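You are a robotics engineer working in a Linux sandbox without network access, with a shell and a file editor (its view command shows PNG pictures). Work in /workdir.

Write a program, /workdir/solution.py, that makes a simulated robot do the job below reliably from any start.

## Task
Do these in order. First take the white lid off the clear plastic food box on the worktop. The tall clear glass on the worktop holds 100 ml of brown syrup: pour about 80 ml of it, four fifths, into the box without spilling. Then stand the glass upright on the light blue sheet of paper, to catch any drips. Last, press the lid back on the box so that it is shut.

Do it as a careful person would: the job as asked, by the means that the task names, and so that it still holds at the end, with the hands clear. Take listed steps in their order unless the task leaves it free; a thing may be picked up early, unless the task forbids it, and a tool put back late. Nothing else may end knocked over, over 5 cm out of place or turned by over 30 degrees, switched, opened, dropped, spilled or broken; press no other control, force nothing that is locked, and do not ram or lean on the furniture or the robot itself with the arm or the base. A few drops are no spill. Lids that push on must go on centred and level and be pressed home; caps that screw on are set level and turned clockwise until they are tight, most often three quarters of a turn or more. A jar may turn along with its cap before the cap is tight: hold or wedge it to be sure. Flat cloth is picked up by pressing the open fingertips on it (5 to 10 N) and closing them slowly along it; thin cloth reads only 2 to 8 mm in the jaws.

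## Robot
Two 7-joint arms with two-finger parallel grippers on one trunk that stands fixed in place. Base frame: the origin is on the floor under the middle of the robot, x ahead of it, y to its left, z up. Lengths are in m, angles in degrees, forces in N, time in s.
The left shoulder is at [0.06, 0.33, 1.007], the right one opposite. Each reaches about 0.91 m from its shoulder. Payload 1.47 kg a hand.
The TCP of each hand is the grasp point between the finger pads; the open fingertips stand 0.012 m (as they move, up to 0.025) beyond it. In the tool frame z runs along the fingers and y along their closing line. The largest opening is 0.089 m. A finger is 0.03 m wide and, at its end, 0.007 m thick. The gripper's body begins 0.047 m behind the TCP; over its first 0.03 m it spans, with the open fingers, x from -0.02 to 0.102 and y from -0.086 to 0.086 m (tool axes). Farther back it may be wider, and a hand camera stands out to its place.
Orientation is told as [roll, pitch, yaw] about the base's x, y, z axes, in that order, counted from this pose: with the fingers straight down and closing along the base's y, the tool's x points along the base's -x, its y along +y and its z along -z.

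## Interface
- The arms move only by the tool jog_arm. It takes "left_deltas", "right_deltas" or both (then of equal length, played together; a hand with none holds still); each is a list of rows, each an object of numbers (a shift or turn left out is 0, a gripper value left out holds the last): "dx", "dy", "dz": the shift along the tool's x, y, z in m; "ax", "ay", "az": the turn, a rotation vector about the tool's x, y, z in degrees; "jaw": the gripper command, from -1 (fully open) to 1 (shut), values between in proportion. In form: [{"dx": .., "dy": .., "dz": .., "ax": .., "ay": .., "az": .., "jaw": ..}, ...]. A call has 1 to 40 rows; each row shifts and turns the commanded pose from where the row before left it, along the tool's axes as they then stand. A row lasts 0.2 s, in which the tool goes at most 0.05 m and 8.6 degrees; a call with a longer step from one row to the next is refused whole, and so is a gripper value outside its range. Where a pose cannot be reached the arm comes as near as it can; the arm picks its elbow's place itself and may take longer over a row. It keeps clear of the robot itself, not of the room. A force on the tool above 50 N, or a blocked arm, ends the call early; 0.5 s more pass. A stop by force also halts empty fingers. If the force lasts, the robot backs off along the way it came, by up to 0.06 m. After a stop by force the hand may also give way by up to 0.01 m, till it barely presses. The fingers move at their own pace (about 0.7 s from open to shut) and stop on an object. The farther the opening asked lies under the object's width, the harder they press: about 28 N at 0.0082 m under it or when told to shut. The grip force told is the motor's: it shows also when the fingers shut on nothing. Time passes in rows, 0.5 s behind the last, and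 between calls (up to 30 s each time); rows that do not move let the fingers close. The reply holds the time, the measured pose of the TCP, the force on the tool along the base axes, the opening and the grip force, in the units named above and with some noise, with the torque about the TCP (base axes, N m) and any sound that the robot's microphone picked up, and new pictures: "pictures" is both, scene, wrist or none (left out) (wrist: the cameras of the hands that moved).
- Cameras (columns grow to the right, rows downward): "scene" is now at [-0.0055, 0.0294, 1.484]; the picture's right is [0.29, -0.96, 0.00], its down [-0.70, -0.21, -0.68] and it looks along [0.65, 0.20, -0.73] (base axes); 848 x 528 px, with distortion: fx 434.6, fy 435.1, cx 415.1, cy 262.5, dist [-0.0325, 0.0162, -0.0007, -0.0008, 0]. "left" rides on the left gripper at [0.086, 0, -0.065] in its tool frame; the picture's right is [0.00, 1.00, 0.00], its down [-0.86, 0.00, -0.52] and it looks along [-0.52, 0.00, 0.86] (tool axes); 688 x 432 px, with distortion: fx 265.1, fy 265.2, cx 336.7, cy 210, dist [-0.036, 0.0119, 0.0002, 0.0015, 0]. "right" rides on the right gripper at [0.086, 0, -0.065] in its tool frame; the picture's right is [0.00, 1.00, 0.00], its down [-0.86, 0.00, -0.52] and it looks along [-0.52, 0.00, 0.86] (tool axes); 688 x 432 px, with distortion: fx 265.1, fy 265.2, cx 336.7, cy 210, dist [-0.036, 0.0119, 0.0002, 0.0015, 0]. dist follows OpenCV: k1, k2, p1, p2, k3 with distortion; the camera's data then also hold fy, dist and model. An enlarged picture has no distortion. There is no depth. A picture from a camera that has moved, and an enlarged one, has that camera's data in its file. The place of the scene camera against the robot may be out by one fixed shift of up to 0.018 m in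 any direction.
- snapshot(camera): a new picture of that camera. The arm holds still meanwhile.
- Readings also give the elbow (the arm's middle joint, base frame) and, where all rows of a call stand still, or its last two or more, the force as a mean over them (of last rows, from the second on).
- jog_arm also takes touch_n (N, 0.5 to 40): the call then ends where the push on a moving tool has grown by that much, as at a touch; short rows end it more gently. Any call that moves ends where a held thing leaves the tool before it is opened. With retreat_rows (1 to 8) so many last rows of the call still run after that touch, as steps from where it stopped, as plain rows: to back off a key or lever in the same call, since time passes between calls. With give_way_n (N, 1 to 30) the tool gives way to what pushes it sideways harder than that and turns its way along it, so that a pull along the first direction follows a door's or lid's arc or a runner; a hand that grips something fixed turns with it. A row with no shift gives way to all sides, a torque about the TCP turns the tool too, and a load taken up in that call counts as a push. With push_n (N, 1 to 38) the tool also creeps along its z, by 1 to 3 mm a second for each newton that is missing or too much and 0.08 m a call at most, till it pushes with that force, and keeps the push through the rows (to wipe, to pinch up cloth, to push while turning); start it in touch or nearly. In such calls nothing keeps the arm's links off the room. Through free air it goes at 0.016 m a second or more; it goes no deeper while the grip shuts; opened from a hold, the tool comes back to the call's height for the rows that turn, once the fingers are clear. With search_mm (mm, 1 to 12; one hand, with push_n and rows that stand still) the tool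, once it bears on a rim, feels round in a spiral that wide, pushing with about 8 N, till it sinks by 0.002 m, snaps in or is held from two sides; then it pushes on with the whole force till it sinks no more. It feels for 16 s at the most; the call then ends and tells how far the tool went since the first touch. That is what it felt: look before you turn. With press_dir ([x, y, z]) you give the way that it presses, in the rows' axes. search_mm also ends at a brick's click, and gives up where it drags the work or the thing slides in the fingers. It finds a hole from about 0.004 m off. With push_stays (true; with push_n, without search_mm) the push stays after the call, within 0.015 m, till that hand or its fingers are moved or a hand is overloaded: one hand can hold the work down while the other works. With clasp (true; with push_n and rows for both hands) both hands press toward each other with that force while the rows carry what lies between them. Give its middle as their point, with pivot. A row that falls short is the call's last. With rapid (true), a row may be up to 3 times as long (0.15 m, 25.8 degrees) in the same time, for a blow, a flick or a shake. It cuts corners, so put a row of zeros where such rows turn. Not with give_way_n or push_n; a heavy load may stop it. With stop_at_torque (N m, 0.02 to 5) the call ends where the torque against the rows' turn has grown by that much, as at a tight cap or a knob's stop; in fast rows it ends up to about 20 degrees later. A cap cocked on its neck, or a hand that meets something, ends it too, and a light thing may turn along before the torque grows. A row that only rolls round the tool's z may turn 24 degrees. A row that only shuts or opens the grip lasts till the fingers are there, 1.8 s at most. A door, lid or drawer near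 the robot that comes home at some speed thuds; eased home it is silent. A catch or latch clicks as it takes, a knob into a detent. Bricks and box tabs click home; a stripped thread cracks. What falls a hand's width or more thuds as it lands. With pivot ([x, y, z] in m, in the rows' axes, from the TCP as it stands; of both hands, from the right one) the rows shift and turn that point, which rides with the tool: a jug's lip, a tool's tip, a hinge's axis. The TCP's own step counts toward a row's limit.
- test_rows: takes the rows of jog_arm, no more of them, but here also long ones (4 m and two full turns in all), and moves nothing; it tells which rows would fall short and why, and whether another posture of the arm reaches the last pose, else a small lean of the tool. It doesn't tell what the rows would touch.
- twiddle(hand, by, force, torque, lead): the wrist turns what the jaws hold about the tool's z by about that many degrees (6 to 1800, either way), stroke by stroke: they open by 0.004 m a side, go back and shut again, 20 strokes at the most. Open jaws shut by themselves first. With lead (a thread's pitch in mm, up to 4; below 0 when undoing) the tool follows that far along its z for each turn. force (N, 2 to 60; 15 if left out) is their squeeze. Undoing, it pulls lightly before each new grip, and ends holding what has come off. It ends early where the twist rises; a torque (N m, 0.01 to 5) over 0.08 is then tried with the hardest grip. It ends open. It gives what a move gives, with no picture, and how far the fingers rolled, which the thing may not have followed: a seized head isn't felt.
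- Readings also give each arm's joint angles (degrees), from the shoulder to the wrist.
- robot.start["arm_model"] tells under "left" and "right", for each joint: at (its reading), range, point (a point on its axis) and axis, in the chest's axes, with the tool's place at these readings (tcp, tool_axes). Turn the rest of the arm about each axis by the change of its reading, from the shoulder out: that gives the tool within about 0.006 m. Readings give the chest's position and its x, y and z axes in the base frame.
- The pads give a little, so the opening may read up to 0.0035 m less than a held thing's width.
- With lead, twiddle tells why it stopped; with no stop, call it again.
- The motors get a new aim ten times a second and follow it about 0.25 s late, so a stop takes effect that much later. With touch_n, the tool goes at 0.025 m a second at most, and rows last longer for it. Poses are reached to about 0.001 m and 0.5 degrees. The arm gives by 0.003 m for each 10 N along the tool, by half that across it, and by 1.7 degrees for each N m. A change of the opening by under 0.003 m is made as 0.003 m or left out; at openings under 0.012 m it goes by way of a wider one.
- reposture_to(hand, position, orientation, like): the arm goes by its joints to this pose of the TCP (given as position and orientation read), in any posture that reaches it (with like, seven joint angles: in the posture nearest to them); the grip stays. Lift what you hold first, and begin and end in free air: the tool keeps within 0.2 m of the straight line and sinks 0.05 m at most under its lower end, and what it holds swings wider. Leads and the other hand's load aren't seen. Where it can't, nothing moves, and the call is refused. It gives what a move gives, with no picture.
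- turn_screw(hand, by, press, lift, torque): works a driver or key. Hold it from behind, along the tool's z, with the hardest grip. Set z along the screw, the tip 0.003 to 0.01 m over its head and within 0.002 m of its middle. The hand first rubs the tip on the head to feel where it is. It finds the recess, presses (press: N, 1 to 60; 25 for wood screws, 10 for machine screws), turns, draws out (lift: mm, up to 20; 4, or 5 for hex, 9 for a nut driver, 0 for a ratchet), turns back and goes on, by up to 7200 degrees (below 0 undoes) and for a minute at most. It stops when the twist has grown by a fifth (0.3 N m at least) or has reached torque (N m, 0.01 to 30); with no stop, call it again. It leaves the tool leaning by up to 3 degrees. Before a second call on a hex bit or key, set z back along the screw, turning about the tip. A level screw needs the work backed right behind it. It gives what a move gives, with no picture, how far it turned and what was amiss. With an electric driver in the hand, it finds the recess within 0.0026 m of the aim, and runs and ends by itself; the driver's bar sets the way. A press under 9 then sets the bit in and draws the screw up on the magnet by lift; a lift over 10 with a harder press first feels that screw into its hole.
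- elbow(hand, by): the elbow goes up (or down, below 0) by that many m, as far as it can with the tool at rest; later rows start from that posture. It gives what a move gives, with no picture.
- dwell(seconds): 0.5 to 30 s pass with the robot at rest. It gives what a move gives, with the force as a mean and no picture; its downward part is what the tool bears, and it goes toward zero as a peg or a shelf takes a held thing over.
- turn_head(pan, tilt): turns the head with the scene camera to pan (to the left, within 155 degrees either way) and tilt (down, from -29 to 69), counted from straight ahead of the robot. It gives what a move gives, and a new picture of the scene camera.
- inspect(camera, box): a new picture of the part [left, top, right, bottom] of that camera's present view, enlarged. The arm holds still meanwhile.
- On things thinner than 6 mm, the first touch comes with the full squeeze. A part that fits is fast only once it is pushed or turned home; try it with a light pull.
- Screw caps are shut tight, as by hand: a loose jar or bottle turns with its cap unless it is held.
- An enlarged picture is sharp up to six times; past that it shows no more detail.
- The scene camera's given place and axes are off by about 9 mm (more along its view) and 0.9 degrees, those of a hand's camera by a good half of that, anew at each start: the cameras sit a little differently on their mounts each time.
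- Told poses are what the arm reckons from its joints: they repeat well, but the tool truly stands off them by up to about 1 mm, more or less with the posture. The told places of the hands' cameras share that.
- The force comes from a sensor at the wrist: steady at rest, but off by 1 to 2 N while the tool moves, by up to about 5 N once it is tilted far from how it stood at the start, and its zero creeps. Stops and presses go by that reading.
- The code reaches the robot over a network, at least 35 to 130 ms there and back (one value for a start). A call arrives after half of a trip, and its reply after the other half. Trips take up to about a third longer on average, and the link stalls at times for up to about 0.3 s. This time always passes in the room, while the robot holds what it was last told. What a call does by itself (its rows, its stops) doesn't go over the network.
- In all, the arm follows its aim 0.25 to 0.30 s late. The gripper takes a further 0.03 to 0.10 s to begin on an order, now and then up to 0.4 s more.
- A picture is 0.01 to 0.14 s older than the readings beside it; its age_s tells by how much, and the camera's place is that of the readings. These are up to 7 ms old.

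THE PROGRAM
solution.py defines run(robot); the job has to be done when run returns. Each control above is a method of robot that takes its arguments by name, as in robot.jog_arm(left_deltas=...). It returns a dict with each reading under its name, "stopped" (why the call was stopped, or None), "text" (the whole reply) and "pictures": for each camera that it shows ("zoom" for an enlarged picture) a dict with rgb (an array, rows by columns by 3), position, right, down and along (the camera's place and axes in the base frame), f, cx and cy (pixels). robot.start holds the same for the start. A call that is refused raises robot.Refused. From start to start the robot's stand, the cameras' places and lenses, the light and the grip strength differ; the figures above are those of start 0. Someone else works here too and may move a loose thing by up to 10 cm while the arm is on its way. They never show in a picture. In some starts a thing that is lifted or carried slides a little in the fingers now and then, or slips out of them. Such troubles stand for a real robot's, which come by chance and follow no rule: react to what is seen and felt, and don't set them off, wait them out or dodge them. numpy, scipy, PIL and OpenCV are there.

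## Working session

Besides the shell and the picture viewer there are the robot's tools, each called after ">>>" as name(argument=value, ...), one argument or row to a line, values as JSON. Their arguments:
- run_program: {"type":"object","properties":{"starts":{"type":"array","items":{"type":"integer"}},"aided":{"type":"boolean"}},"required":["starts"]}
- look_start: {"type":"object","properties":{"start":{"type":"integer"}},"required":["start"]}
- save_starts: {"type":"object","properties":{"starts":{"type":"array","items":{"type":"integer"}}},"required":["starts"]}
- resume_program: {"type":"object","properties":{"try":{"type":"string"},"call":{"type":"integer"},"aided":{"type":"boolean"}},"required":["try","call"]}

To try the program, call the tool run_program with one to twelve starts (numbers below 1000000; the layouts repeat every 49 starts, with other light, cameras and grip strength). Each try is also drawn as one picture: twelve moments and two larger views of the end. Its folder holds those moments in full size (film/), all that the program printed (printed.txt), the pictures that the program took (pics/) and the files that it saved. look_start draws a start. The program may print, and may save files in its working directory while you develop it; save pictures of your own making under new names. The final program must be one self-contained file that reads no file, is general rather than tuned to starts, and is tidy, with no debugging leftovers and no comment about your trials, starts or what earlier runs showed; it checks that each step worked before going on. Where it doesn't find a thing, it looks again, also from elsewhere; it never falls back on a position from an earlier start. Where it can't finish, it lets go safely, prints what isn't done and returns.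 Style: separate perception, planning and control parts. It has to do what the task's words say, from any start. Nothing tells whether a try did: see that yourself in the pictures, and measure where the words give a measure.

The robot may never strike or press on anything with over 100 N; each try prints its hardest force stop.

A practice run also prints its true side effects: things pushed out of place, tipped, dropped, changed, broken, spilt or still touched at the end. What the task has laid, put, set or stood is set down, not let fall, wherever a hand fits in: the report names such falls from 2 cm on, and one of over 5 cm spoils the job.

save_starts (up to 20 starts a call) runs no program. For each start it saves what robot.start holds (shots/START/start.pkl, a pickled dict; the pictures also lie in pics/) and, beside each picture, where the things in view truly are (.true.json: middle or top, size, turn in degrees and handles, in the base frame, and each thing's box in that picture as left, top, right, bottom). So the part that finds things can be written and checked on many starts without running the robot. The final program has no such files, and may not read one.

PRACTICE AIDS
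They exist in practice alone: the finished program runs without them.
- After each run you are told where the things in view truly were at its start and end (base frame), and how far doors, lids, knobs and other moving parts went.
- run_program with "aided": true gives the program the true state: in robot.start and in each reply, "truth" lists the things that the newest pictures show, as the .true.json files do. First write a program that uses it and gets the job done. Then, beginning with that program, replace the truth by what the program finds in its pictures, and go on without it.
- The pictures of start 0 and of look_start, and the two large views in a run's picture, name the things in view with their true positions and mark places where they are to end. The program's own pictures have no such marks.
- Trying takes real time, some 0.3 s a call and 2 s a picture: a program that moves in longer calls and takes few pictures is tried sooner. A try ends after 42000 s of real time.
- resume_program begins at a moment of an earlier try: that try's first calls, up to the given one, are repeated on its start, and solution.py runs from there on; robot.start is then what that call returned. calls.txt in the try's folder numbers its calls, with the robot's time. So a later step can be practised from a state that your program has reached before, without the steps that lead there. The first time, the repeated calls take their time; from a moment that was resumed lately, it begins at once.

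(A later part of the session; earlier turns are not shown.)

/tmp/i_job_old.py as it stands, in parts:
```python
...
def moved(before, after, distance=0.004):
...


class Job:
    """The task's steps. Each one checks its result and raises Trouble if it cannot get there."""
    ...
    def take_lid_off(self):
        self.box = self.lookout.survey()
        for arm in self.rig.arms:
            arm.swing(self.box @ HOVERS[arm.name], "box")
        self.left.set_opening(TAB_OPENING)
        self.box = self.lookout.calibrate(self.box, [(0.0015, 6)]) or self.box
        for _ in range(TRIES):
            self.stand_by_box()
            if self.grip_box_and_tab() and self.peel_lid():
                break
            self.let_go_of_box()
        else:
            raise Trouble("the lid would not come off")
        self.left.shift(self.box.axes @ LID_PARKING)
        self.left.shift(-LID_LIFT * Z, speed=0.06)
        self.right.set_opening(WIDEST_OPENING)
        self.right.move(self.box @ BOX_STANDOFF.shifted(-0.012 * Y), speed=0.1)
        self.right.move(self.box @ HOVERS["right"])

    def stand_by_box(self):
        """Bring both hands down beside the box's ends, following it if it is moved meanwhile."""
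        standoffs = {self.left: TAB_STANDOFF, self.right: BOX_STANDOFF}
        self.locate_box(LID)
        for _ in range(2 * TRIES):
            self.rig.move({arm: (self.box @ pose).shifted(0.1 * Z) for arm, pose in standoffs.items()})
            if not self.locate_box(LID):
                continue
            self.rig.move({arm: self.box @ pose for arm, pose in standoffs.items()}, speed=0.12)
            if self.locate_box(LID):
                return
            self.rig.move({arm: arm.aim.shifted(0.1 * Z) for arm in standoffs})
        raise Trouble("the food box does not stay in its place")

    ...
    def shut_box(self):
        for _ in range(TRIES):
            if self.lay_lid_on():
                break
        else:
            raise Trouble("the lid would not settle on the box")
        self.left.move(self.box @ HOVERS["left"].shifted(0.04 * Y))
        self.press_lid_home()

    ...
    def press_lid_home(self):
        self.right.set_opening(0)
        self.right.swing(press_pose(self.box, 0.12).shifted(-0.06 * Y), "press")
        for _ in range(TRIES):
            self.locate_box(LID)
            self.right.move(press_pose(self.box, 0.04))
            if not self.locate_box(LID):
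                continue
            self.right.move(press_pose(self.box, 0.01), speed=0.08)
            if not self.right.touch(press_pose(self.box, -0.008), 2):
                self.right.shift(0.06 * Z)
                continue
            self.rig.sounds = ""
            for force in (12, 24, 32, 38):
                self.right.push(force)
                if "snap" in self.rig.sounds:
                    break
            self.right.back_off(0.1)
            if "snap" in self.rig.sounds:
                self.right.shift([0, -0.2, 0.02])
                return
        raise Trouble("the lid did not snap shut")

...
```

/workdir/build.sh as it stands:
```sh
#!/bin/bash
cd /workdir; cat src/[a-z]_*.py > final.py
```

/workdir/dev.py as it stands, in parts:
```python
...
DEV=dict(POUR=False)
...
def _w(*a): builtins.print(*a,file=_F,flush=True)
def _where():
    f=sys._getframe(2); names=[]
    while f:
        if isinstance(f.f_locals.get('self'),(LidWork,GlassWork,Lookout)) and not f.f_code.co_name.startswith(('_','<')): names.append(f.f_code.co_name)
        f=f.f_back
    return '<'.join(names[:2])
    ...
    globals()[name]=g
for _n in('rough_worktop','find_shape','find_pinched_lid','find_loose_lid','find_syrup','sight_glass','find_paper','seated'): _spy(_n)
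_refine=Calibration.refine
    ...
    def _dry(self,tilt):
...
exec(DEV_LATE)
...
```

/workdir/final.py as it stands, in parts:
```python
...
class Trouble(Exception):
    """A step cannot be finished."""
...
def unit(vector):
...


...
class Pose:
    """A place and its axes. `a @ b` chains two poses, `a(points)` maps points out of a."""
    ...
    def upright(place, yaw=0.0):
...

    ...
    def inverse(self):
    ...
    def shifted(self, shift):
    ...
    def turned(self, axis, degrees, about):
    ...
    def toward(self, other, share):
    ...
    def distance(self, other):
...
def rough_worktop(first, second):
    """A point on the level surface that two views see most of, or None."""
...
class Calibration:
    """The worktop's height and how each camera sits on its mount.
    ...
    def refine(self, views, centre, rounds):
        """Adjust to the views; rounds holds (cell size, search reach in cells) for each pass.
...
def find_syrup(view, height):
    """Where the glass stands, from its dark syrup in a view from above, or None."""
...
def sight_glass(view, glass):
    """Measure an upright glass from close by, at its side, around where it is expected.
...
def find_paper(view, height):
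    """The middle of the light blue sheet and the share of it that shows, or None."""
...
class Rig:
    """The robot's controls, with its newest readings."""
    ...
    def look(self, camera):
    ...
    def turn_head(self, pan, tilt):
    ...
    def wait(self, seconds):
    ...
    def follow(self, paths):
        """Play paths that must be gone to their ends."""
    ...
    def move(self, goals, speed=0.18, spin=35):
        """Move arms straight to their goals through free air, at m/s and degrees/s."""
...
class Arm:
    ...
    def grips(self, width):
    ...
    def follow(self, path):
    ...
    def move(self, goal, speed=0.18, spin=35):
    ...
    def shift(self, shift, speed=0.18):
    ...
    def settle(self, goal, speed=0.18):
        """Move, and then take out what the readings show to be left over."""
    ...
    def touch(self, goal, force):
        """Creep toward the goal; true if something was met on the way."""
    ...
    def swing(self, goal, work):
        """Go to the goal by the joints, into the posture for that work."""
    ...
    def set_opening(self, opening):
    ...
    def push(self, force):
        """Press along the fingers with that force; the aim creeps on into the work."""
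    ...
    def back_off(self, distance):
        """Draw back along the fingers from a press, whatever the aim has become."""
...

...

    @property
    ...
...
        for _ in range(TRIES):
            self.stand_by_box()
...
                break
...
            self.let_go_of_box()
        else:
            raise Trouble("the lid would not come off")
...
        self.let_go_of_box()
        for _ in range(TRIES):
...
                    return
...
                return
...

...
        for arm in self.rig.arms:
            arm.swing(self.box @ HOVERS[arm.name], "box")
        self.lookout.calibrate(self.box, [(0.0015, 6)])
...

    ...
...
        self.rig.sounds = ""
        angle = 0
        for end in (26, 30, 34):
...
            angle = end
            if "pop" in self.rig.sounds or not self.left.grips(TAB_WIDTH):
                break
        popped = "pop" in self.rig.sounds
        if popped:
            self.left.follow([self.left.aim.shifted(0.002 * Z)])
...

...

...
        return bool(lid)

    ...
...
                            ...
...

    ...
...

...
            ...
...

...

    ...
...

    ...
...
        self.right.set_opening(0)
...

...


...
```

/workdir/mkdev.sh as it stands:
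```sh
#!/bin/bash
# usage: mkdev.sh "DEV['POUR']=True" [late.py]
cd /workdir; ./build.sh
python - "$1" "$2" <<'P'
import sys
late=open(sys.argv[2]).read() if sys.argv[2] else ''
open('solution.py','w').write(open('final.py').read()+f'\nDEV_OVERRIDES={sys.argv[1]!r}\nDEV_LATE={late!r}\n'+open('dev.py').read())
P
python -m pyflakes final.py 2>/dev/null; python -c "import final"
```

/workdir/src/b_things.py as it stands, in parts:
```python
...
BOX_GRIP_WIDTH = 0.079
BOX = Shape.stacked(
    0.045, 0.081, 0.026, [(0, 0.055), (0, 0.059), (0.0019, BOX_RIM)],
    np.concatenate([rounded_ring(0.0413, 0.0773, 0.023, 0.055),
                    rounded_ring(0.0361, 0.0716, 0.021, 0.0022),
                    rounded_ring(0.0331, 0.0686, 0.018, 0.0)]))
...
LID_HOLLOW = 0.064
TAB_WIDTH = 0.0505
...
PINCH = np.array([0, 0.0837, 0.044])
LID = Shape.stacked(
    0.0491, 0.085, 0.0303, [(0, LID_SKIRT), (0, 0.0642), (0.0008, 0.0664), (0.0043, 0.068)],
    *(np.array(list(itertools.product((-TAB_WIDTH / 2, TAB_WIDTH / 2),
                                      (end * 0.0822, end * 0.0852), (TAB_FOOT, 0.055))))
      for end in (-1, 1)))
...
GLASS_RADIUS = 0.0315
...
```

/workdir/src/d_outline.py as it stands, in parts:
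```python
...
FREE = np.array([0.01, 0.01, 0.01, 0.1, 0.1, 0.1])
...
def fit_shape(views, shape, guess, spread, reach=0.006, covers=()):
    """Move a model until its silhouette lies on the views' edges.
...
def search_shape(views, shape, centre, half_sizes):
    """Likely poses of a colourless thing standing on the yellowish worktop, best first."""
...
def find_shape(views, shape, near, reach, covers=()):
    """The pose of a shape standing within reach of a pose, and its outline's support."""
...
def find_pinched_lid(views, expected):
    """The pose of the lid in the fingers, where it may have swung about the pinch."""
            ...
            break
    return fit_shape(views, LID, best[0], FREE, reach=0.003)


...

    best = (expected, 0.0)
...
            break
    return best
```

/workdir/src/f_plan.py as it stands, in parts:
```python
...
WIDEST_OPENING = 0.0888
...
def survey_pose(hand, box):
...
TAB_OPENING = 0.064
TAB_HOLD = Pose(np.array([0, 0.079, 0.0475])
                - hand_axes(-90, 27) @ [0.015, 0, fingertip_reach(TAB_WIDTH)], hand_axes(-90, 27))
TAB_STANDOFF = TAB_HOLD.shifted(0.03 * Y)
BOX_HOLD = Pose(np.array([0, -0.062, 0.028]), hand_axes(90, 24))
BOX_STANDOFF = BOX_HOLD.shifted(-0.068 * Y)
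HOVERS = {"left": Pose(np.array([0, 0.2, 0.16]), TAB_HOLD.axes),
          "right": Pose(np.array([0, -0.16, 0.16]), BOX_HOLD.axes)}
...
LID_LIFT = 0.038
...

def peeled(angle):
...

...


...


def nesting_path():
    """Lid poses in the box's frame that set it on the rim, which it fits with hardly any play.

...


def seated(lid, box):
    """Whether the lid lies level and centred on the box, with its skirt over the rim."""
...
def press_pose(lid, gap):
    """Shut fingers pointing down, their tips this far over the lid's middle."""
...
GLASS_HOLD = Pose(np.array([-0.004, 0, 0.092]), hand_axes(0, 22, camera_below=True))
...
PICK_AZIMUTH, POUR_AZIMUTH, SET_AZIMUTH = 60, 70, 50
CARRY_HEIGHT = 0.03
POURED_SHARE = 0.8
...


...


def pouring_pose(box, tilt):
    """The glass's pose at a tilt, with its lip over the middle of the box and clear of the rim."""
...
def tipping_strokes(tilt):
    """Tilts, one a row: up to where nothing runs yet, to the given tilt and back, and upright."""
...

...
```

```bash
cd /workdir && mv src/i_job.py /tmp/i_job_old.py && cat > src/h_look.py <<'E'
# ======================================================================================
# Control: looking for things
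# ======================================================================================

HEAD_POSES = ((5, 45), (30, 45), (-20, 45), (5, 30), (5, 60))
SURE = 0.75
TRIES = 4


class Lookout:
    """Points the cameras and tells where things are. box is where the box was last seen."""

    def __init__(self, rig):
        self.rig = rig
        self.scene = None
        self.hand_views = []
        self.box = None

    @property
    def height(self):
        return self.rig.calibration.height

    def on_worktop(self, pose):
        return Pose.upright([*pose.place[:2], self.height], pose.yaw)

    def look_with_hands(self):
        self.hand_views += [self.rig.look("left"), self.rig.look("right")]
        return self.hand_views[-2:]

    def find_worktop(self):
        for _ in range(TRIES):
            spot = rough_worktop(*self.look_with_hands())
            if spot is not None:
                self.rig.calibration = Calibration(spot[2])
                return
            self.rig.move({arm: arm.aim.shifted(0.04 * X) for arm in self.rig.arms})
        raise Trouble("the worktop was not found")

    def calibrate(self, guess, rounds):
        """Add the present views to the calibration; true if the shut box shows near the guess."""
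        self.look_with_hands()
        self.scene = self.rig.look("scene")
        zoom = self.rig.zoom(self.scene, guess.place, 0.34)
        ties = self.rig.calibration.refine(self.hand_views[-8:] + [self.scene, zoom],
                                           guess.place + 0.14 * X, rounds)
        box, support = find_shape([zoom], LID, self.on_worktop(guess), 0.08)
        if min(ties.values()) < 30 or support < SURE:
            return False
        self.box = box
        return True

    def survey(self):
        """Find the worktop and the shut box on it, and calibrate the cameras roughly."""
        self.find_worktop()
        for pan, tilt in HEAD_POSES:
            views = self.hand_views[-2:] + [self.rig.turn_head(pan, tilt)]
            for guess in search_shape(views, LID, np.array([0.6, 0, self.height]), (0.35, 0.5))[:1]:
                for arm in self.rig.arms:
                    arm.swing(survey_pose(arm.name, guess), "survey")
                if self.calibrate(guess, [(0.002, 16), (0.002, 8), (0.0015, 5)]):
                    return
        raise Trouble("the food box was not found")

    def box_stayed(self, shape, lid=None):
        """Find the box anew, by its own shape or its lid's; true if it has not moved.

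        It is looked for where it was, then around there, and then with the hands' cameras too.
        """
        covers = [lid(LID.parts[0])] if lid else []
        before = guess = self.box
        for width, hands in ((None, ()), (0.6, ()), (1.0, self.rig.arms)):
            if width:
                views = [self.rig.zoom(self.scene, before.place, width)]
                views += [self.rig.look(arm.name) for arm in hands]
                guess = find_shape(views, shape, before, width / 4, covers)[0]
            zoom = self.rig.zoom(self.scene, guess.place + 0.03 * Z, 0.3)
            box, support = find_shape([zoom], shape, guess, 0.07, covers)
            if support > SURE:
                self.box = box
                return before.distance(box) < 0.004 and before.angle(box) < 3
        raise Trouble("the food box was lost from sight")

    def glass_spot(self):
        """Roughly where the full glass stands, or None."""
        for camera in ("scene", "right", "left"):
            spot = find_syrup(self.rig.look(camera), self.height)
            if spot is not None:
                return spot
        return None

    def paper_spot(self):
        """The middle of the blue sheet if it is in plain view, else None."""
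        found = find_paper(self.rig.look("scene"), self.height)
        if found:
            found = find_paper(self.rig.zoom(self.scene, found[0], 0.45), self.height)
        return found[0] if found and found[1] > 0.9 else None

    def held_lid(self, expected):
        """The pose of the lid in the left hand, or None."""
        pose, support = find_pinched_lid([self.rig.look("left")], expected)
        return pose if support > SURE else None

    def loose_lid(self, expected):
        """The pose of the lid lying on the box or beside it, level or not, or None."""
        for width in (0.32, 0.7):
            views = [self.rig.zoom(self.scene, expected(Z * LID_HOLLOW), width), self.rig.look("left")]
            pose, support = find_loose_lid(views, expected, self.height, width / 4)
            if support > SURE:
                return pose
        return None
E
cat > src/i_lid.py <<'E'


# ======================================================================================
# Control: the lid
# ======================================================================================

class LidWork:
    """Takes the lid off and puts it back. in_hand is its pose in the left hand, or None."""

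    def __init__(self, rig, lookout):
        self.rig, self.lookout = rig, lookout
        self.left, self.right = rig.left, rig.right
        self.in_hand = None
        self.last_seen = None

    @property
    def box(self):
        return self.lookout.box

    @property
    def lid(self):
        return self.left.pose @ self.in_hand

    def take_off(self):
        self.hover()
        for _ in range(TRIES):
            self.stand_by_box()
            if self.grip_box() and self.pinch_tab(self.box) and self.peel():
                break
            self.let_go_of_tab()
            self.let_go_of_box()
        else:
            raise Trouble("the lid would not come off")
        lifted = self.lift()
        self.let_go_of_box()
        for _ in range(TRIES):
            if not lifted:
                lid = self.find_dropped()
                if lid.place[2] < self.lookout.height - 0.03:
                    return
                lifted = self.retake(lid)
            if lifted and self.park():
                return
            lifted = False
        raise Trouble("the lid keeps slipping out of the fingers")

    def hover(self):
        """Take the hands over the box's ends, from where their views finish the calibration."""
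        for arm in self.rig.arms:
            arm.swing(self.box @ HOVERS[arm.name], "box")
        self.lookout.calibrate(self.box, [(0.0015, 6)])
        self.lookout.box = self.lookout.on_worktop(self.box)

    def stand_by_box(self):
        """Bring both hands down beside the box's ends, following it if it is moved meanwhile."""
        standoffs = {self.left: TAB_STANDOFF, self.right: BOX_STANDOFF}
        self.left.set_opening(TAB_OPENING)
        for _ in range(2 * TRIES):
            self.rig.move({arm: (self.box @ pose).shifted(0.1 * Z) for arm, pose in standoffs.items()})
            if not self.lookout.box_stayed(LID):
                continue
            self.rig.move({arm: self.box @ pose for arm, pose in standoffs.items()}, speed=0.12)
            if self.lookout.box_stayed(LID):
                return
            self.rig.move({arm: arm.aim.shifted(0.1 * Z) for arm in standoffs})
        raise Trouble("the food box does not stay in its place")

    def grip_box(self):
        if self.right.touch(self.box @ BOX_HOLD, 8):
            return False
        self.right.set_opening(0)
        return self.right.grips(BOX_GRIP_WIDTH) and self.lookout.box_stayed(LID)

    def pinch_tab(self, lid):
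        self.left.settle(lid @ TAB_STANDOFF.toward(TAB_HOLD, 0.6), speed=0.05)
        self.left.move(lid @ TAB_HOLD, speed=0.015)
        self.left.set_opening(0)
        self.last_seen = lid
        return self.left.grips(TAB_WIDTH)

    def peel(self):
        """Tip the box out of the lid until that pops off, and stand the box up again."""
        frame = self.right.aim @ BOX_HOLD.inverse()
        self.rig.sounds = ""
        angle = 0
        for end in (26, 30, 34):
            self.right.follow([frame @ peeled(a) for a in range(angle + 2, end + 1, 2)])
            angle = end
            if "pop" in self.rig.sounds or not self.left.grips(TAB_WIDTH):
                break
        popped = "pop" in self.rig.sounds
        if popped:
            self.left.follow([self.left.aim.shifted(0.002 * Z)])
        self.right.follow([frame @ peeled(a) for a in np.linspace(angle, 0, 10)[1:]])
        return popped

    def lift(self):
        """Raise the pinched lid clear of the box; true if it came along."""
        self.in_hand = TAB_HOLD.inverse()
        self.left.shift(max(self.lookout.height + LID_LIFT - self.lid.place[2], 0.01) * Z, speed=0.02)
        return self.still_held()

    def still_held(self):
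        """Look at how the lid sits in the fingers; false if it has left them."""
        self.last_seen = self.lid
        lid = self.left.grips(TAB_WIDTH) and self.lookout.held_lid(self.lid)
        self.in_hand = self.left.pose.inverse() @ lid if lid else None
        return bool(lid)

    def carry(self, lid, speed=0.15):
        self.left.move(lid @ self.in_hand.inverse(), speed)
        return self.still_held()

    def park(self):
        """Hold the lid low beside the box; one that droops is straightened on the worktop."""
        parking = self.box @ LID_PARKING
        drooping = droop(self.in_hand) > 6
        if drooping:
            self.left.shift(0.06 * Z, speed=0.08)
        self.left.move(Pose(np.array([*(parking @ TAB_HOLD).place[:2], self.left.aim.place[2]]),
                            (parking @ TAB_HOLD).axes), speed=0.15)
        if drooping:
            self.left.move(parking @ propped(PINCH[2]) @ TAB_HOLD, speed=0.04, spin=10)
        self.left.move(parking @ TAB_HOLD, speed=0.06, spin=15)
        return self.still_held()

    def let_go_of_box(self):
        self.right.set_opening(WIDEST_OPENING)
        self.right.shift(-0.08 * self.box.axes[:, 1], speed=0.1)
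        self.right.shift(0.13 * Z)

    def let_go_of_tab(self):
        self.in_hand = None
        self.left.set_opening(TAB_OPENING)
        self.left.shift(-0.05 * unit(self.left.aim.axes[:, 2] * [1, 1, 0]), speed=0.08)
        self.left.shift(0.06 * Z)

    def find_dropped(self):
        """Clear the fingers of a lid that they have lost, and see where it lies."""
        self.let_go_of_tab()
        return self.find_loose()

    def find_loose(self):
        for _ in range(TRIES):
            lid = self.lookout.loose_lid(self.last_seen)
            if lid:
                self.last_seen = lid
                return lid
            self.left.shift([0, 0.04, 0.03])
        raise Trouble("the lid was lost from sight")

    def retake(self, lid):
        """Pinch and lift the lid where it lies loose on the box."""
        if (lid @ TAB_HOLD).place[2] < self.lookout.height + 0.025:
            raise Trouble("the lid's tab lies too low to be gripped")
        self.left.move((lid @ TAB_STANDOFF).shifted(0.06 * Z))
        self.left.move(lid @ TAB_STANDOFF, speed=0.1)
        return self.pinch_tab(self.find_loose()) and self.lift()

    def put_on(self):
        for _ in range(2 * TRIES):
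            if self.in_hand and not self.nest():
                if self.in_hand:
                    continue
            self.let_go_of_tab()
            lid = self.find_loose()
            if self.is_seated(lid):
                break
            self.retake(lid)
        else:
            raise Trouble("the lid would not settle on the box")
        self.left.move(self.box @ HOVERS["left"].shifted(0.04 * Y))
        self.press_home()

    def nest(self):
        """Set the held lid on the box; true if it has settled over the rim."""
        if droop(self.in_hand) > 6 and not self.park():
            return False
        rise = max(self.lookout.height + LID_LIFT + 0.005 - self.lid.place[2], 0)
        if not self.carry(self.lid.shifted(rise * Z), speed=0.08):
            return False
        path = nesting_path()
        self.lookout.box_stayed(BOX, self.lid)
        if not (self.carry(self.box @ path[0]) and self.lookout.box_stayed(BOX, self.lid)):
            return False
        if droop(self.in_hand) > 10:
            return False
        hand = self.in_hand.inverse()
        self.left.settle(self.box @ path[0] @ hand)
        self.left.follow([self.box @ lid @ hand for lid in path[1:]])
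        return self.still_held() and self.is_seated(self.lid)

    def is_seated(self, lid):
        if lid.distance(self.box) < 0.03:
            self.lookout.box = self.lookout.on_worktop(lid)
        self.lookout.box_stayed(BOX, lid)
        return seated(lid, self.box)

    def press_home(self):
        """Press on the lid's middle with shut fingers, ever harder, until it snaps shut."""
        self.right.set_opening(0)
        self.right.swing(press_pose(self.box, 0.12).shifted(-0.06 * Y), "press")
        for _ in range(TRIES):
            self.lookout.box_stayed(LID)
            self.right.move(press_pose(self.box, 0.04))
            if not self.lookout.box_stayed(LID):
                continue
            self.right.move(press_pose(self.box, 0.01), speed=0.08)
            if not self.right.touch(press_pose(self.box, -0.008), 2):
                self.right.shift(0.06 * Z)
                continue
            self.rig.sounds = ""
            for force in (12, 24, 32, 38):
                self.right.push(force)
                if "snap" in self.rig.sounds:
                    break
            self.right.back_off(0.1)
            if "snap" in self.rig.sounds:
                self.right.shift([0, -0.2, 0.02])
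                return
        raise Trouble("the lid did not snap shut")

    def let_go(self):
        """Lay a lid that is still held on the worktop beside the box."""
        if self.in_hand and self.carry(self.lid.shifted(LID_LIFT * Z)) and self.park():
            self.left.move(self.box @ LID_PARKING @ propped(0.027) @ TAB_HOLD, speed=0.04)
        if self.left.opening < TAB_OPENING - 0.005:
            self.let_go_of_tab()
        if self.right.grips(BOX_GRIP_WIDTH):
            self.let_go_of_box()
E
cat > src/j_glass.py <<'E'


# ======================================================================================
# Control: the glass
# ======================================================================================

class GlassWork:
    """Pours from the glass and stands it down. in_hand is its pose in the right hand, or None."""

    def __init__(self, rig, lookout):
        self.rig, self.lookout = rig, lookout
        self.hand = rig.right
        self.in_hand = None
        self.stand = None
        self.depth = None

    @property
    def glass(self):
        return self.hand.pose @ self.in_hand

    def clear_way_to_box(self):
        """Stand the glass farther back if it is where the right hand has to go."""
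        spot = self.lookout.glass_spot()
        aside = None if spot is None else out_of_the_way(spot, self.lookout.box)
        if aside is not None:
            self.secure()
            self.carry(Pose.upright(aside + CARRY_HEIGHT * Z, PICK_AZIMUTH))
            self.set_down()
            self.leave()

    def pour(self):
        self.secure()
        full, tilt = self.depth, FIRST_TILT
        for _ in range(2 * TRIES):
            self.bring_over_box()
            self.tip(tilt)
            self.secure()
            poured = 1 - self.depth / full
            if poured > POURED_SHARE - POUR_TOLERANCE:
                print(f"{poured:.0%} of the syrup is poured.")
                return
            tilt = next_tilt(tilt, poured)
        raise Trouble(f"only {poured:.0%} of the syrup would pour")

    def secure(self):
        """See to it that the glass sits in the fingers as planned; if not, grip it anew."""
        for _ in range(TRIES):
            if self.in_hand is None:
                self.pick_up()
            if self.sits_well():
                return
            self.let_go()
        raise Trouble("the glass does not stay in the fingers")

    def sits_well(self):
        """Measure how the upright glass sits in the fingers, and how deep its syrup is."""
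        for _ in range(2):
            sight = self.hand.grips(2 * GLASS_RADIUS) and sight_glass(self.rig.look("right"), self.glass)
            if sight:
                self.in_hand, self.depth = self.hand.pose.inverse() @ sight[0], sight[1]
                return self.in_hand.distance(GLASS_HOLD.inverse()) < 0.01
            self.rig.wait(1)
        return False

    def pick_up(self):
        for _ in range(2 * TRIES):
            if self.stand is None or self.hand.aim.distance(self.stand @ GLASS_HOLD) > 0.15:
                self.go_over_glass()
            if self.grip():
                return
            self.hand.set_opening(WIDEST_OPENING)
            self.hand.move(self.stand @ GLASS_STANDOFF, speed=0.1)
            self.stand = None
        raise Trouble("the glass could not be picked up")

    def go_over_glass(self):
        """Find the glass from well above the things, where the hand also has room to roll over."""
        height = self.lookout.height + GLASS_OVERHEAD.place[2]
        self.hand.shift((height - self.hand.aim.place[2]) * Z)
        for aside in (0, -0.08, -0.08):
            self.hand.shift(aside * Y)
            spot = self.lookout.glass_spot()
            if spot is not None:
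                break
        else:
            raise Trouble("the glass was not found")
        self.stand = Pose.upright(spot, PICK_AZIMUTH)
        if self.hand.aim.angle(self.stand @ GLASS_OVERHEAD) > 90:
            self.hand.swing(self.stand @ GLASS_OVERHEAD, "glass")
        else:
            self.hand.move(self.stand @ GLASS_OVERHEAD)

    def grip(self):
        """Close in on the glass by sight, grip it and lift it a little; true if that went well."""
        for share in (0, 0.33):
            self.hand.move(self.stand @ GLASS_STANDOFF.toward(GLASS_HOLD, share), speed=0.15)
            sight = sight_glass(self.rig.look("right"), self.stand)
            if sight is None or sight[0].distance(self.stand) > 0.03:
                return False
            self.stand = self.lookout.on_worktop(sight[0])
        for share in (0.5, 1):
            self.hand.move(self.stand @ GLASS_STANDOFF.toward(GLASS_HOLD, share), speed=0.06)
        self.hand.set_opening(0)
        if not self.hand.grips(2 * GLASS_RADIUS):
            return False
        self.in_hand = GLASS_HOLD.inverse()
        self.hand.shift(CARRY_HEIGHT * Z, speed=0.05)
        return True

    def carry(self, glass, speed=0.1):
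        self.hand.move(glass @ self.in_hand.inverse(), speed, spin=20)

    def bring_over_box(self):
        for _ in range(TRIES):
            self.lookout.box_stayed(BOX)
            start = pouring_pose(self.lookout.box, 0)
            if self.glass.distance(start) > 0.02:
                self.carry(self.glass.shifted((start.place[2] - self.glass.place[2]) * Z))
                self.carry(start)
                self.secure()
            if self.glass.distance(start) < 0.02 and self.lookout.box_stayed(BOX):
                return
        raise Trouble("the glass could not be brought over the box")

    def tip(self, tilt):
        """Tip the glass over the box and back, and let the syrup run down its wall."""
        hand = self.in_hand.inverse()
        self.carry(pouring_pose(self.lookout.box, 0), speed=0.05)
        for tilts in tipping_strokes(tilt):
            self.hand.follow([pouring_pose(self.lookout.box, t) @ hand for t in tilts])
        self.rig.wait(1.5)

    def stand_on_paper(self):
        for _ in range(TRIES):
            self.secure()
            paper = self.look_for_paper()
            self.carry(Pose.upright(paper + CARRY_HEIGHT * Z, SET_AZIMUTH))
            seen = self.lookout.paper_spot()
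            if seen is not None and np.linalg.norm(seen - paper) > 0.01:
                continue
            if self.sits_well():
                self.carry(Pose.upright(paper + 0.012 * Z, SET_AZIMUTH), speed=0.06)
            self.set_down()
            seen = self.lookout.paper_spot()
            sight = sight_glass(self.rig.look("right"), self.stand)
            if sight and np.linalg.norm(sight[0].place - (paper if seen is None else seen)) < 0.025:
                self.leave()
                return
        raise Trouble("the glass could not be stood on the blue paper")

    def look_for_paper(self):
        """Hold the glass aside, so that it hides nothing of the sheet."""
        for aside in ([-0.02, -0.1], [-0.08, -0.14], [0.04, -0.18]):
            self.carry(Pose.upright(self.stand.place + [*aside, 0.08], SET_AZIMUTH))
            paper = self.lookout.paper_spot()
            if paper is not None:
                return paper
        raise Trouble("the blue paper was not found")

    def set_down(self):
        """Lower the glass till the worktop bears it, let go and draw the hand back."""
        stand = self.lookout.on_worktop(self.glass)
        if self.hand.grips(2 * GLASS_RADIUS):
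            self.hand.touch(stand.shifted(-0.015 * Z) @ self.in_hand.inverse(), 3)
        self.hand.set_opening(WIDEST_OPENING)
        self.in_hand, self.stand = None, stand
        self.hand.shift(-0.1 * stand.axes[:, 0], speed=0.1)

    def leave(self):
        self.hand.shift([-0.04, -0.06, 0.12])

    def let_go(self):
        """Stand a glass that is still held back where it was picked up."""
        if self.in_hand is None:
            return
        if np.linalg.norm((self.glass.place - self.stand.place)[:2]) > 0.02:
            self.carry(Pose.upright(self.glass.place + 0.04 * Z, self.glass.yaw))
            self.carry(self.stand.shifted((self.glass.place[2] - self.stand.place[2]) * Z))
        self.set_down()
E
cat > src/k_run.py <<'E'


# ======================================================================================
# Control: the job
# ======================================================================================

def let_go_safely(rig, *works):
    """Put down whatever the hands hold, and take them up out of the way."""
    def raise_hands():
        rig.move({arm: arm.aim.shifted(0.1 * Z) for arm in rig.arms}, speed=0.1)

    for release in (*(work.let_go for work in works), raise_hands):
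        try:
            release()
        except Trouble as trouble:
            print(f"While letting go: {trouble}.")


def run(robot):
    rig = Rig(robot)
    lookout = Lookout(rig)
    lid, glass = LidWork(rig, lookout), GlassWork(rig, lookout)
    steps = [("take the lid off the box", [lookout.survey, glass.clear_way_to_box, lid.take_off]),
             ("pour the syrup into the box", [glass.pour]),
             ("stand the glass on the paper", [glass.stand_on_paper]),
             ("press the lid back on", [lid.put_on])]
    for done, (_, actions) in enumerate(steps):
        try:
            for action in actions:
                action()
        except Trouble as trouble:
            print(f"Stopped: {trouble}.")
            let_go_safely(rig, glass, lid)
            print("Not done: " + "; ".join(name for name, _ in steps[done:]) + ".")
            return
    print("All steps are done.")
E
python - <<'E'
s=open('src/f_plan.py').read()
s=s.replace('LID_PARKING = np.array([0, 0.215, 0])','LID_PARKING = Pose.upright([0, 0.215, 0])')
s=s.replace('''def nesting_path(''','''def droop(lid_in_hand):
    """By how many degrees the lid's far end has sunk in the pinch."""
    return float(np.degrees(np.arcsin((TAB_HOLD @ lid_in_hand).axes[2, 1])))


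def propped(height):
    """The lid with its pinched tab at that height and the far one on the worktop."""
    angle = np.degrees(np.arcsin((height - PINCH[2] + TAB_FOOT) / (2 * PINCH[1])))
    return Pose.upright([0, 0, 0]).turned(X, angle, PINCH).shifted((height - PINCH[2]) * Z)


def nesting_path(''')
s=s.replace('''PICK_AZIMUTH, POUR''','''GLASS_STANDOFF = GLASS_HOLD.shifted(-0.12 * X)
GLASS_OVERHEAD = GLASS_STANDOFF.shifted(0.18 * Z)
PICK_AZIMUTH, POUR''')
s=s.replace('''FIRST_TILT = 91
''','''POUR_TOLERANCE = 0.04
FIRST_TILT = 93


def out_of_the_way(glass_spot, box):
    """Where to stand a glass that is in the right hand's way to the box; None if it is not."""
    across, along, _ = box.inverse()(glass_spot)
    return box([0.16, along, 0]) if abs(across) < 0.125 and -0.45 < along < 0 else None
''')
old=s[s.index('def next_tilt('):]
s=s.replace(old,'''def next_tilt(tilt, poured):
    """The tilt that should pour what is still missing; each degree gives about 5 percent."""
    return tilt + float(np.clip((POURED_SHARE - poured) / 0.05, 0.6, 4.0))


''')
open('src/f_plan.py','w').write(s)
s=open('src/b_things.py').read()
s=s.replace('TAB_WIDTH = 0.0505\n','TAB_WIDTH = 0.0505\nTAB_FOOT = 0.0412\n').replace('(0.0412, 0.055)','(TAB_FOOT, 0.055)')
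open('src/b_things.py','w').write(s)
s=open('src/d_outline.py').read()
s=s.replace('''    return fit_shape(views, LID, best[0], FREE, reach=0.003)
''','''    return fit_shape(views, LID, best[0], FREE, reach=0.003)


def find_loose_lid(views, expected, height, reach):
    """The pose of the lid lying near where it is expected: on the box, askew or on the worktop."""
    def guesses():
        yield expected
        for drop, leans in ((0, (0, 7, -7)), (TAB_FOOT, (0,)), (TAB_FOOT / 2, (16, -16))):
            centre = np.array([*expected.place[:2], height - drop])
            for guess in search_shape(views[:1], LID, centre, (reach, reach))[:2]:
                for axis, lean in itertools.product(guess.axes.T[:2], leans):
                    yield guess.turned(axis, lean, guess(Z * LID_HOLLOW))

    best = (expected, 0.0)
    for guess in guesses():
        pose = fit_shape(views, LID, guess, 2 * FREE, reach=0.012)[0]
        best = max(best, fit_shape(views, LID, pose, FREE), key=lambda fit: fit[1])
        if best[1] > 0.88:
            break
    return best
''')
open('src/d_outline.py','w').write(s)
s=open('dev.py').read()
s=s.replace("(Job,Lookout)","(LidWork,GlassWork,Lookout)").replace("'find_pinched_lid',","'find_pinched_lid','find_loose_lid',")
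s=s.replace('''hand=self.glass_in_hand.inverse()
        rows=self.right.rows([pouring_pose(self.box,t)@hand for t in np.linspace(0,DEV.get('TEST_TILT',100),15)[1:]]); self.right.aim=self.right.pose
        _w('    test_rows',self.rig.robot.test_rows(right_deltas=rows)['text'][:300].replace('\\n',' '))
        self.full_depth*=5
    Job.tip_glass=_dry''','''global POURED_SHARE
        POURED_SHARE=-.1
    GlassWork.tip=_dry''')
open('dev.py','w').write(s)
E
cat > late1.py <<'E'
# repeated lifts and carries, to see how slips come about
_pour=GlassWork.pour
def _many(self):
    for k in range(4):
        self.secure(); s=self.stand
        self.carry(s.shifted([0,0,.045])); self.secure()
        self.carry(s.shifted([0,-.06,.045])); self.secure()
        self.carry(s.shifted([0,0,.03])); self.set_down()
    _pour(self)
GlassWork.pour=_many
_nest=LidWork.nest; _N=[0]
def _nest2(self):
    ok=_nest(self); _N[0]+=1
    if ok and _N[0]<4:
        self.let_go_of_tab()
        if self.retake(self.find_loose()): self.park()
        return False
    return ok
LidWork.nest=_nest2
E
./mkdev.sh "" late1.py; grep -n "_dry" -A3 dev.py | head
```

```text
58:    def _dry(self,tilt):
59-        global POURED_SHARE
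60-        POURED_SHARE=-.1
61:    GlassWork.tip=_dry
62-exec(DEV_LATE)
63-_run=run
64-def run(robot):
```

>>> run_program(
  starts=[12,7],
  aided=true,
)

```text
start 12: the program ran to its end; ended at 280 s after 253 calls; force stops 0; side effects: none; picture: runs/027_start12/film.png
truly, at the start (base frame, m): food box middle [0.465, 0.15, 0.944], turned -90.0 degrees; tall glass middle [0.62, -0.07, 0.989], turned -90.0 degrees; craft paper middle [0.785, -0.07, 0.914], its own corners [[0.713, -0.008, 0.914], [0.705, -0.122, 0.916], [0.857, -0.132, 0.914], [0.864, -0.019, 0.914]], 100% lying open; lid middle [0.465, 0.15, 0.973], turned -90.0 degrees; crayon middle [0.692, -0.21, 0.918], turned -78.0 degrees
truly, at the end (base frame, m): food box middle [0.491, 0.12, 0.944], turned -90.0 degrees; tall glass middle [0.783, -0.071, 0.989], turned -104.0 degrees; craft paper middle [0.785, -0.07, 0.914], its own corners [[0.713, -0.008, 0.914], [0.705, -0.122, 0.916], [0.857, -0.132, 0.914], [0.864, -0.019, 0.914]], 100% lying open; lid middle [0.491, 0.12, 0.973], turned -90.0 degrees; crayon middle [0.692, -0.21, 0.918], turned -78.0 degrees; crayon middle [0.75, -0.205, 0.918], turned -69.0 degrees; crayon middle [0.718, -0.295, 0.918], turned -106.0 degrees; glue middle [0.855, 0.397, 0.984], slid to 0.008 (shut 0.0, open 0.02); glue stick middle [0.855, 0.397, 0.957], turned -142.0 degrees; crayon middle [0.808, -0.2, 0.918], turned -104.0 degrees; note paper middle [0.785, 0.1, 0.914], its own corners [[0.711, 0.144, 0.914], [0.72, 0.044, 0.916], [0.859, 0.056, 0.914], [0.85, 0.156, 0.914]], 100% lying open; middle cupboard drawer middle [0.693, 0.05, 0.79], slid to 0.0 (shut 0.0, open 0.575); glue stick knob middle [0.854, 0.397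, 0.92], turned to 720.0 degrees (shut 0.0, open 1800.0); top left drawer unit drawer middle [0.693, 0.55, 0.789], slid to 0.0 (shut 0.0, open 0.575); crayon middle [0.788, -0.31, 0.918], turned -96.0 degrees; folded rocket slip middle [0.864, 0.543, 0.923], its own corners [[0.803, 0.542, 0.95], [0.799, 0.524, 0.916], [0.92, 0.507, 0.916], [0.923, 0.525, 0.95]], 58% lying open
truly, parts that move: middle cupboard drawer slides from 0 (shut) to 575 (open) mm: 0 at the start, 0 to 0 on the way, 0 at the end; glue slides from 0 (shut) to 20 (open) mm: 8 at the start, 8 to 8 on the way, 8 at the end; top left drawer unit drawer slides from 0 (shut) to 575 (open) mm: 0 at the start, 0 to 0 on the way, 0 at the end; glue stick knob turns from 0 (shut) to 1800 (open) degrees: 720 at the start, -0 to 720 on the way, 720 at the end; second left drawer unit drawer slides from 0 (shut) to 575 (open) mm: 0 at the start, 0 to 0 on the way, 0 at the end
1% of the syrup is poured.
All steps are done.

start 7: the program ran to its end; ended at 286 s after 253 calls; force stops 0; side effects: none; picture: runs/027_start7/film.png
truly, at the start (base frame, m): food box middle [0.465, 0.15, 0.944], turned -90.0 degrees; tall glass middle [0.62, -0.07, 0.989], turned -90.0 degrees; craft paper middle [0.785, -0.07, 0.914], its own corners [[0.713, -0.008, 0.914], [0.705, -0.122, 0.916], [0.857, -0.132, 0.914], [0.864, -0.019, 0.914]], 100% lying open; lid middle [0.465, 0.15, 0.973], turned -90.0 degrees; crayon middle [0.692, -0.21, 0.918], turned -78.0 degrees
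truly, at the end (base frame, m): food box middle [0.492, 0.123, 0.944], turned -89.0 degrees; tall glass middle [0.784, -0.07, 0.989], turned -104.0 degrees; craft paper middle [0.785, -0.07, 0.914], its own corners [[0.713, -0.008, 0.914], [0.705, -0.122, 0.916], [0.857, -0.132, 0.914], [0.864, -0.019, 0.914]], 100% lying open; lid middle [0.492, 0.123, 0.973], turned -90.0 degrees; crayon middle [0.692, -0.21, 0.918], turned -78.0 degrees; crayon middle [0.75, -0.205, 0.918], turned -69.0 degrees; crayon middle [0.718, -0.295, 0.918], turned -106.0 degrees; glue middle [0.855, 0.397, 0.984], slid to 0.008 (shut 0.0, open 0.02); crayon middle [0.808, -0.2, 0.918], turned -104.0 degrees; glue stick middle [0.855, 0.397, 0.957], turned -142.0 degrees; note paper middle [0.785, 0.1, 0.914], its own corners [[0.711, 0.144, 0.914], [0.72, 0.044, 0.916], [0.859, 0.056, 0.914], [0.85, 0.156, 0.914]], 100% lying open; middle cupboard drawer middle [0.693, 0.05, 0.79], slid to 0.0 (shut 0.0, open 0.575); top left drawer unit drawer middle [0.693, 0.55, 0.789], slid to 0.0 (shut 0.0, open 0.575); glue stick knob middle [0.854, 0.397, 0.92], turned to 720.0 degrees (shut 0.0, open 1800.0); crayon middle [0.788, -0.31, 0.918], turned -96.0 degrees; crayon middle [0.828, -0.3, 0.918], turned -81.0 degrees
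truly, parts that move: middle cupboard drawer slides from 0 (shut) to 575 (open) mm: 0 at the start, 0 to 0 on the way, 0 at the end; glue slides from 0 (shut) to 20 (open) mm: 8 at the start, 8 to 8 on the way, 8 at the end; top left drawer unit drawer slides from 0 (shut) to 575 (open) mm: 0 at the start, 0 to 0 on the way, 0 at the end; glue stick knob turns from 0 (shut) to 1800 (open) degrees: 720 at the start, -0 to 720 on the way, 720 at the end; second left drawer unit drawer slides from 0 (shut) to 575 (open) mm: 0 at the start, 0 to 0 on the way, 0 at the end
1% of the syrup is poured.
All steps are done.
```

```bash
cd /workdir && python slips.py runs/027_*; grep -h "TRUE tall" runs/027_start12/trace.txt | awk '{print $7}' | uniq | tr '\n' ' '; grep -h "find_loose\|seated\|TRUE food" runs/027_start12/trace.txt | cut -c1-100; python - <<'E'
from L import *
for d in('027_start12','027_start7'):
    import re
    print(re.findall(r'find_pinched_lid.* t(\S+), ',open('runs/'+d+'/trace.txt').read()))
E
```

```text
runs/027_start12
    G t=125.5 carry d=[-3.  1.  1.] gap 0.0609
    G t=148.5 carry<look_for_paper d=[-3.  0.  0.] gap 0.0609
    L t=187.7 park<put_on d=[-6.  0.  5.] gap 0.05
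    L t=199.8 nest<put_on d=[ 9. -1. -4.] gap 0.05
    L t=210.5 pinch_tab<retake d=[-3. -1.  0.] gap 0.05
    L t=215.4 park<put_on d=[-4.  0.  3.] gap 0.05
    L t=228.1 nest<put_on d=[ 5. -0. -3.] gap 0.05
runs/027_start7
    L t=50.0 park<take_off d=[-4.  0.  2.] gap 0.0499
    L t=176.5 nest<put_on d=[ 5. -1. -2.] gap 0.0499
    L t=253.2 carry<nest d=[ 6. -0.  6.] gap 0.0499
    L t=261.3 nest<put_on d=[-2.  0. -7.] gap 0.0499
-90.0 -92.0 -94.0 -84.0 -104.0       TRUE food box [0.465, 0.15, 0.944] -90.0 0
      TRUE food box [0.471, 0.143, 0.944] -90.0 0
  pic 59 zoom box_stayed<is_seated
    seated -> True 0.0s
  pic 60 zoom loose_lid<find_loose
  pic 61 left loose_lid<find_loose
    find_loose_lid -> (P[471.4, 142.0, 915.0] y0.1 t0.3, 0.9841) 0.1s
  pic 62 zoom loose_lid<find_loose
  pic 63 left loose_lid<find_loose
    find_loose_lid -> (P[471.7, 142.3, 914.9] y0.3 t0.2, 0.9748) 0.1s
      TRUE food box [0.479, 0.136, 0.944] -90.0 0
  pic 71 zoom box_stayed<is_seated
    seated -> True 0.0s
  pic 72 zoom loose_lid<find_loose
  pic 73 left loose_lid<find_loose
    find_loose_lid -> (P[478.7, 135.1, 914.8] y0.1 t0.2, 0.9317) 0.1s
  pic 74 zoom loose_lid<find_loose
  pic 75 left loose_lid<find_loose
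    find_loose_lid -> (P[478.8, 135.4, 914.8] y0.2 t0.2, 0.9792) 0.1s
      TRUE food box [0.485, 0.128, 0.944] -90.0 0
  pic 83 zoom box_stayed<is_seated
    seated -> True 0.0s
  pic 84 zoom loose_lid<find_loose
  pic 85 left loose_lid<find_loose
    find_loose_lid -> (P[485.3, 127.3, 914.5] y0.2 t0.2, 0.9720) 0.1s
  pic 86 zoom loose_lid<find_loose
  pic 87 left loose_lid<find_loose
    find_loose_lid -> (P[485.0, 127.6, 914.8] y0.2 t0.2, 0.9751) 0.1s
      TRUE food box [0.491, 0.12, 0.944] -90.0 0
  pic 95 zoom box_stayed<is_seated
    seated -> True 0.0s
  pic 96 zoom loose_lid<find_loose
  pic 97 left loose_lid<find_loose
    find_loose_lid -> (P[491.1, 119.6, 914.5] y0.2 t0.1, 0.9597) 0.1s
  pic 98 zoom box_stayed<is_seated
    seated -> True 0.0s
['0.6', '0.5', '0.2', '11.1', '0.5', '0.1', '4.6', '4.3', '11.5', '0.5', '0.2', '2.6', '2.6', '11.2', '0.4', '0.1', '0.1', '0.1', '9.5', '0.3']
['0.3', '2.3', '2.1', '11.8', '0.3', '0.2', '0.7', '0.8', '11.2', '0.3', '0.3', '0.3', '0.3', '10.8', '0.3', '0.1', '0.5', '0.6', '7.1', '0.4']
```

```bash
cd /workdir && ./mkdev.sh "DEV['POUR']=True"
```

```text
(no output)
```

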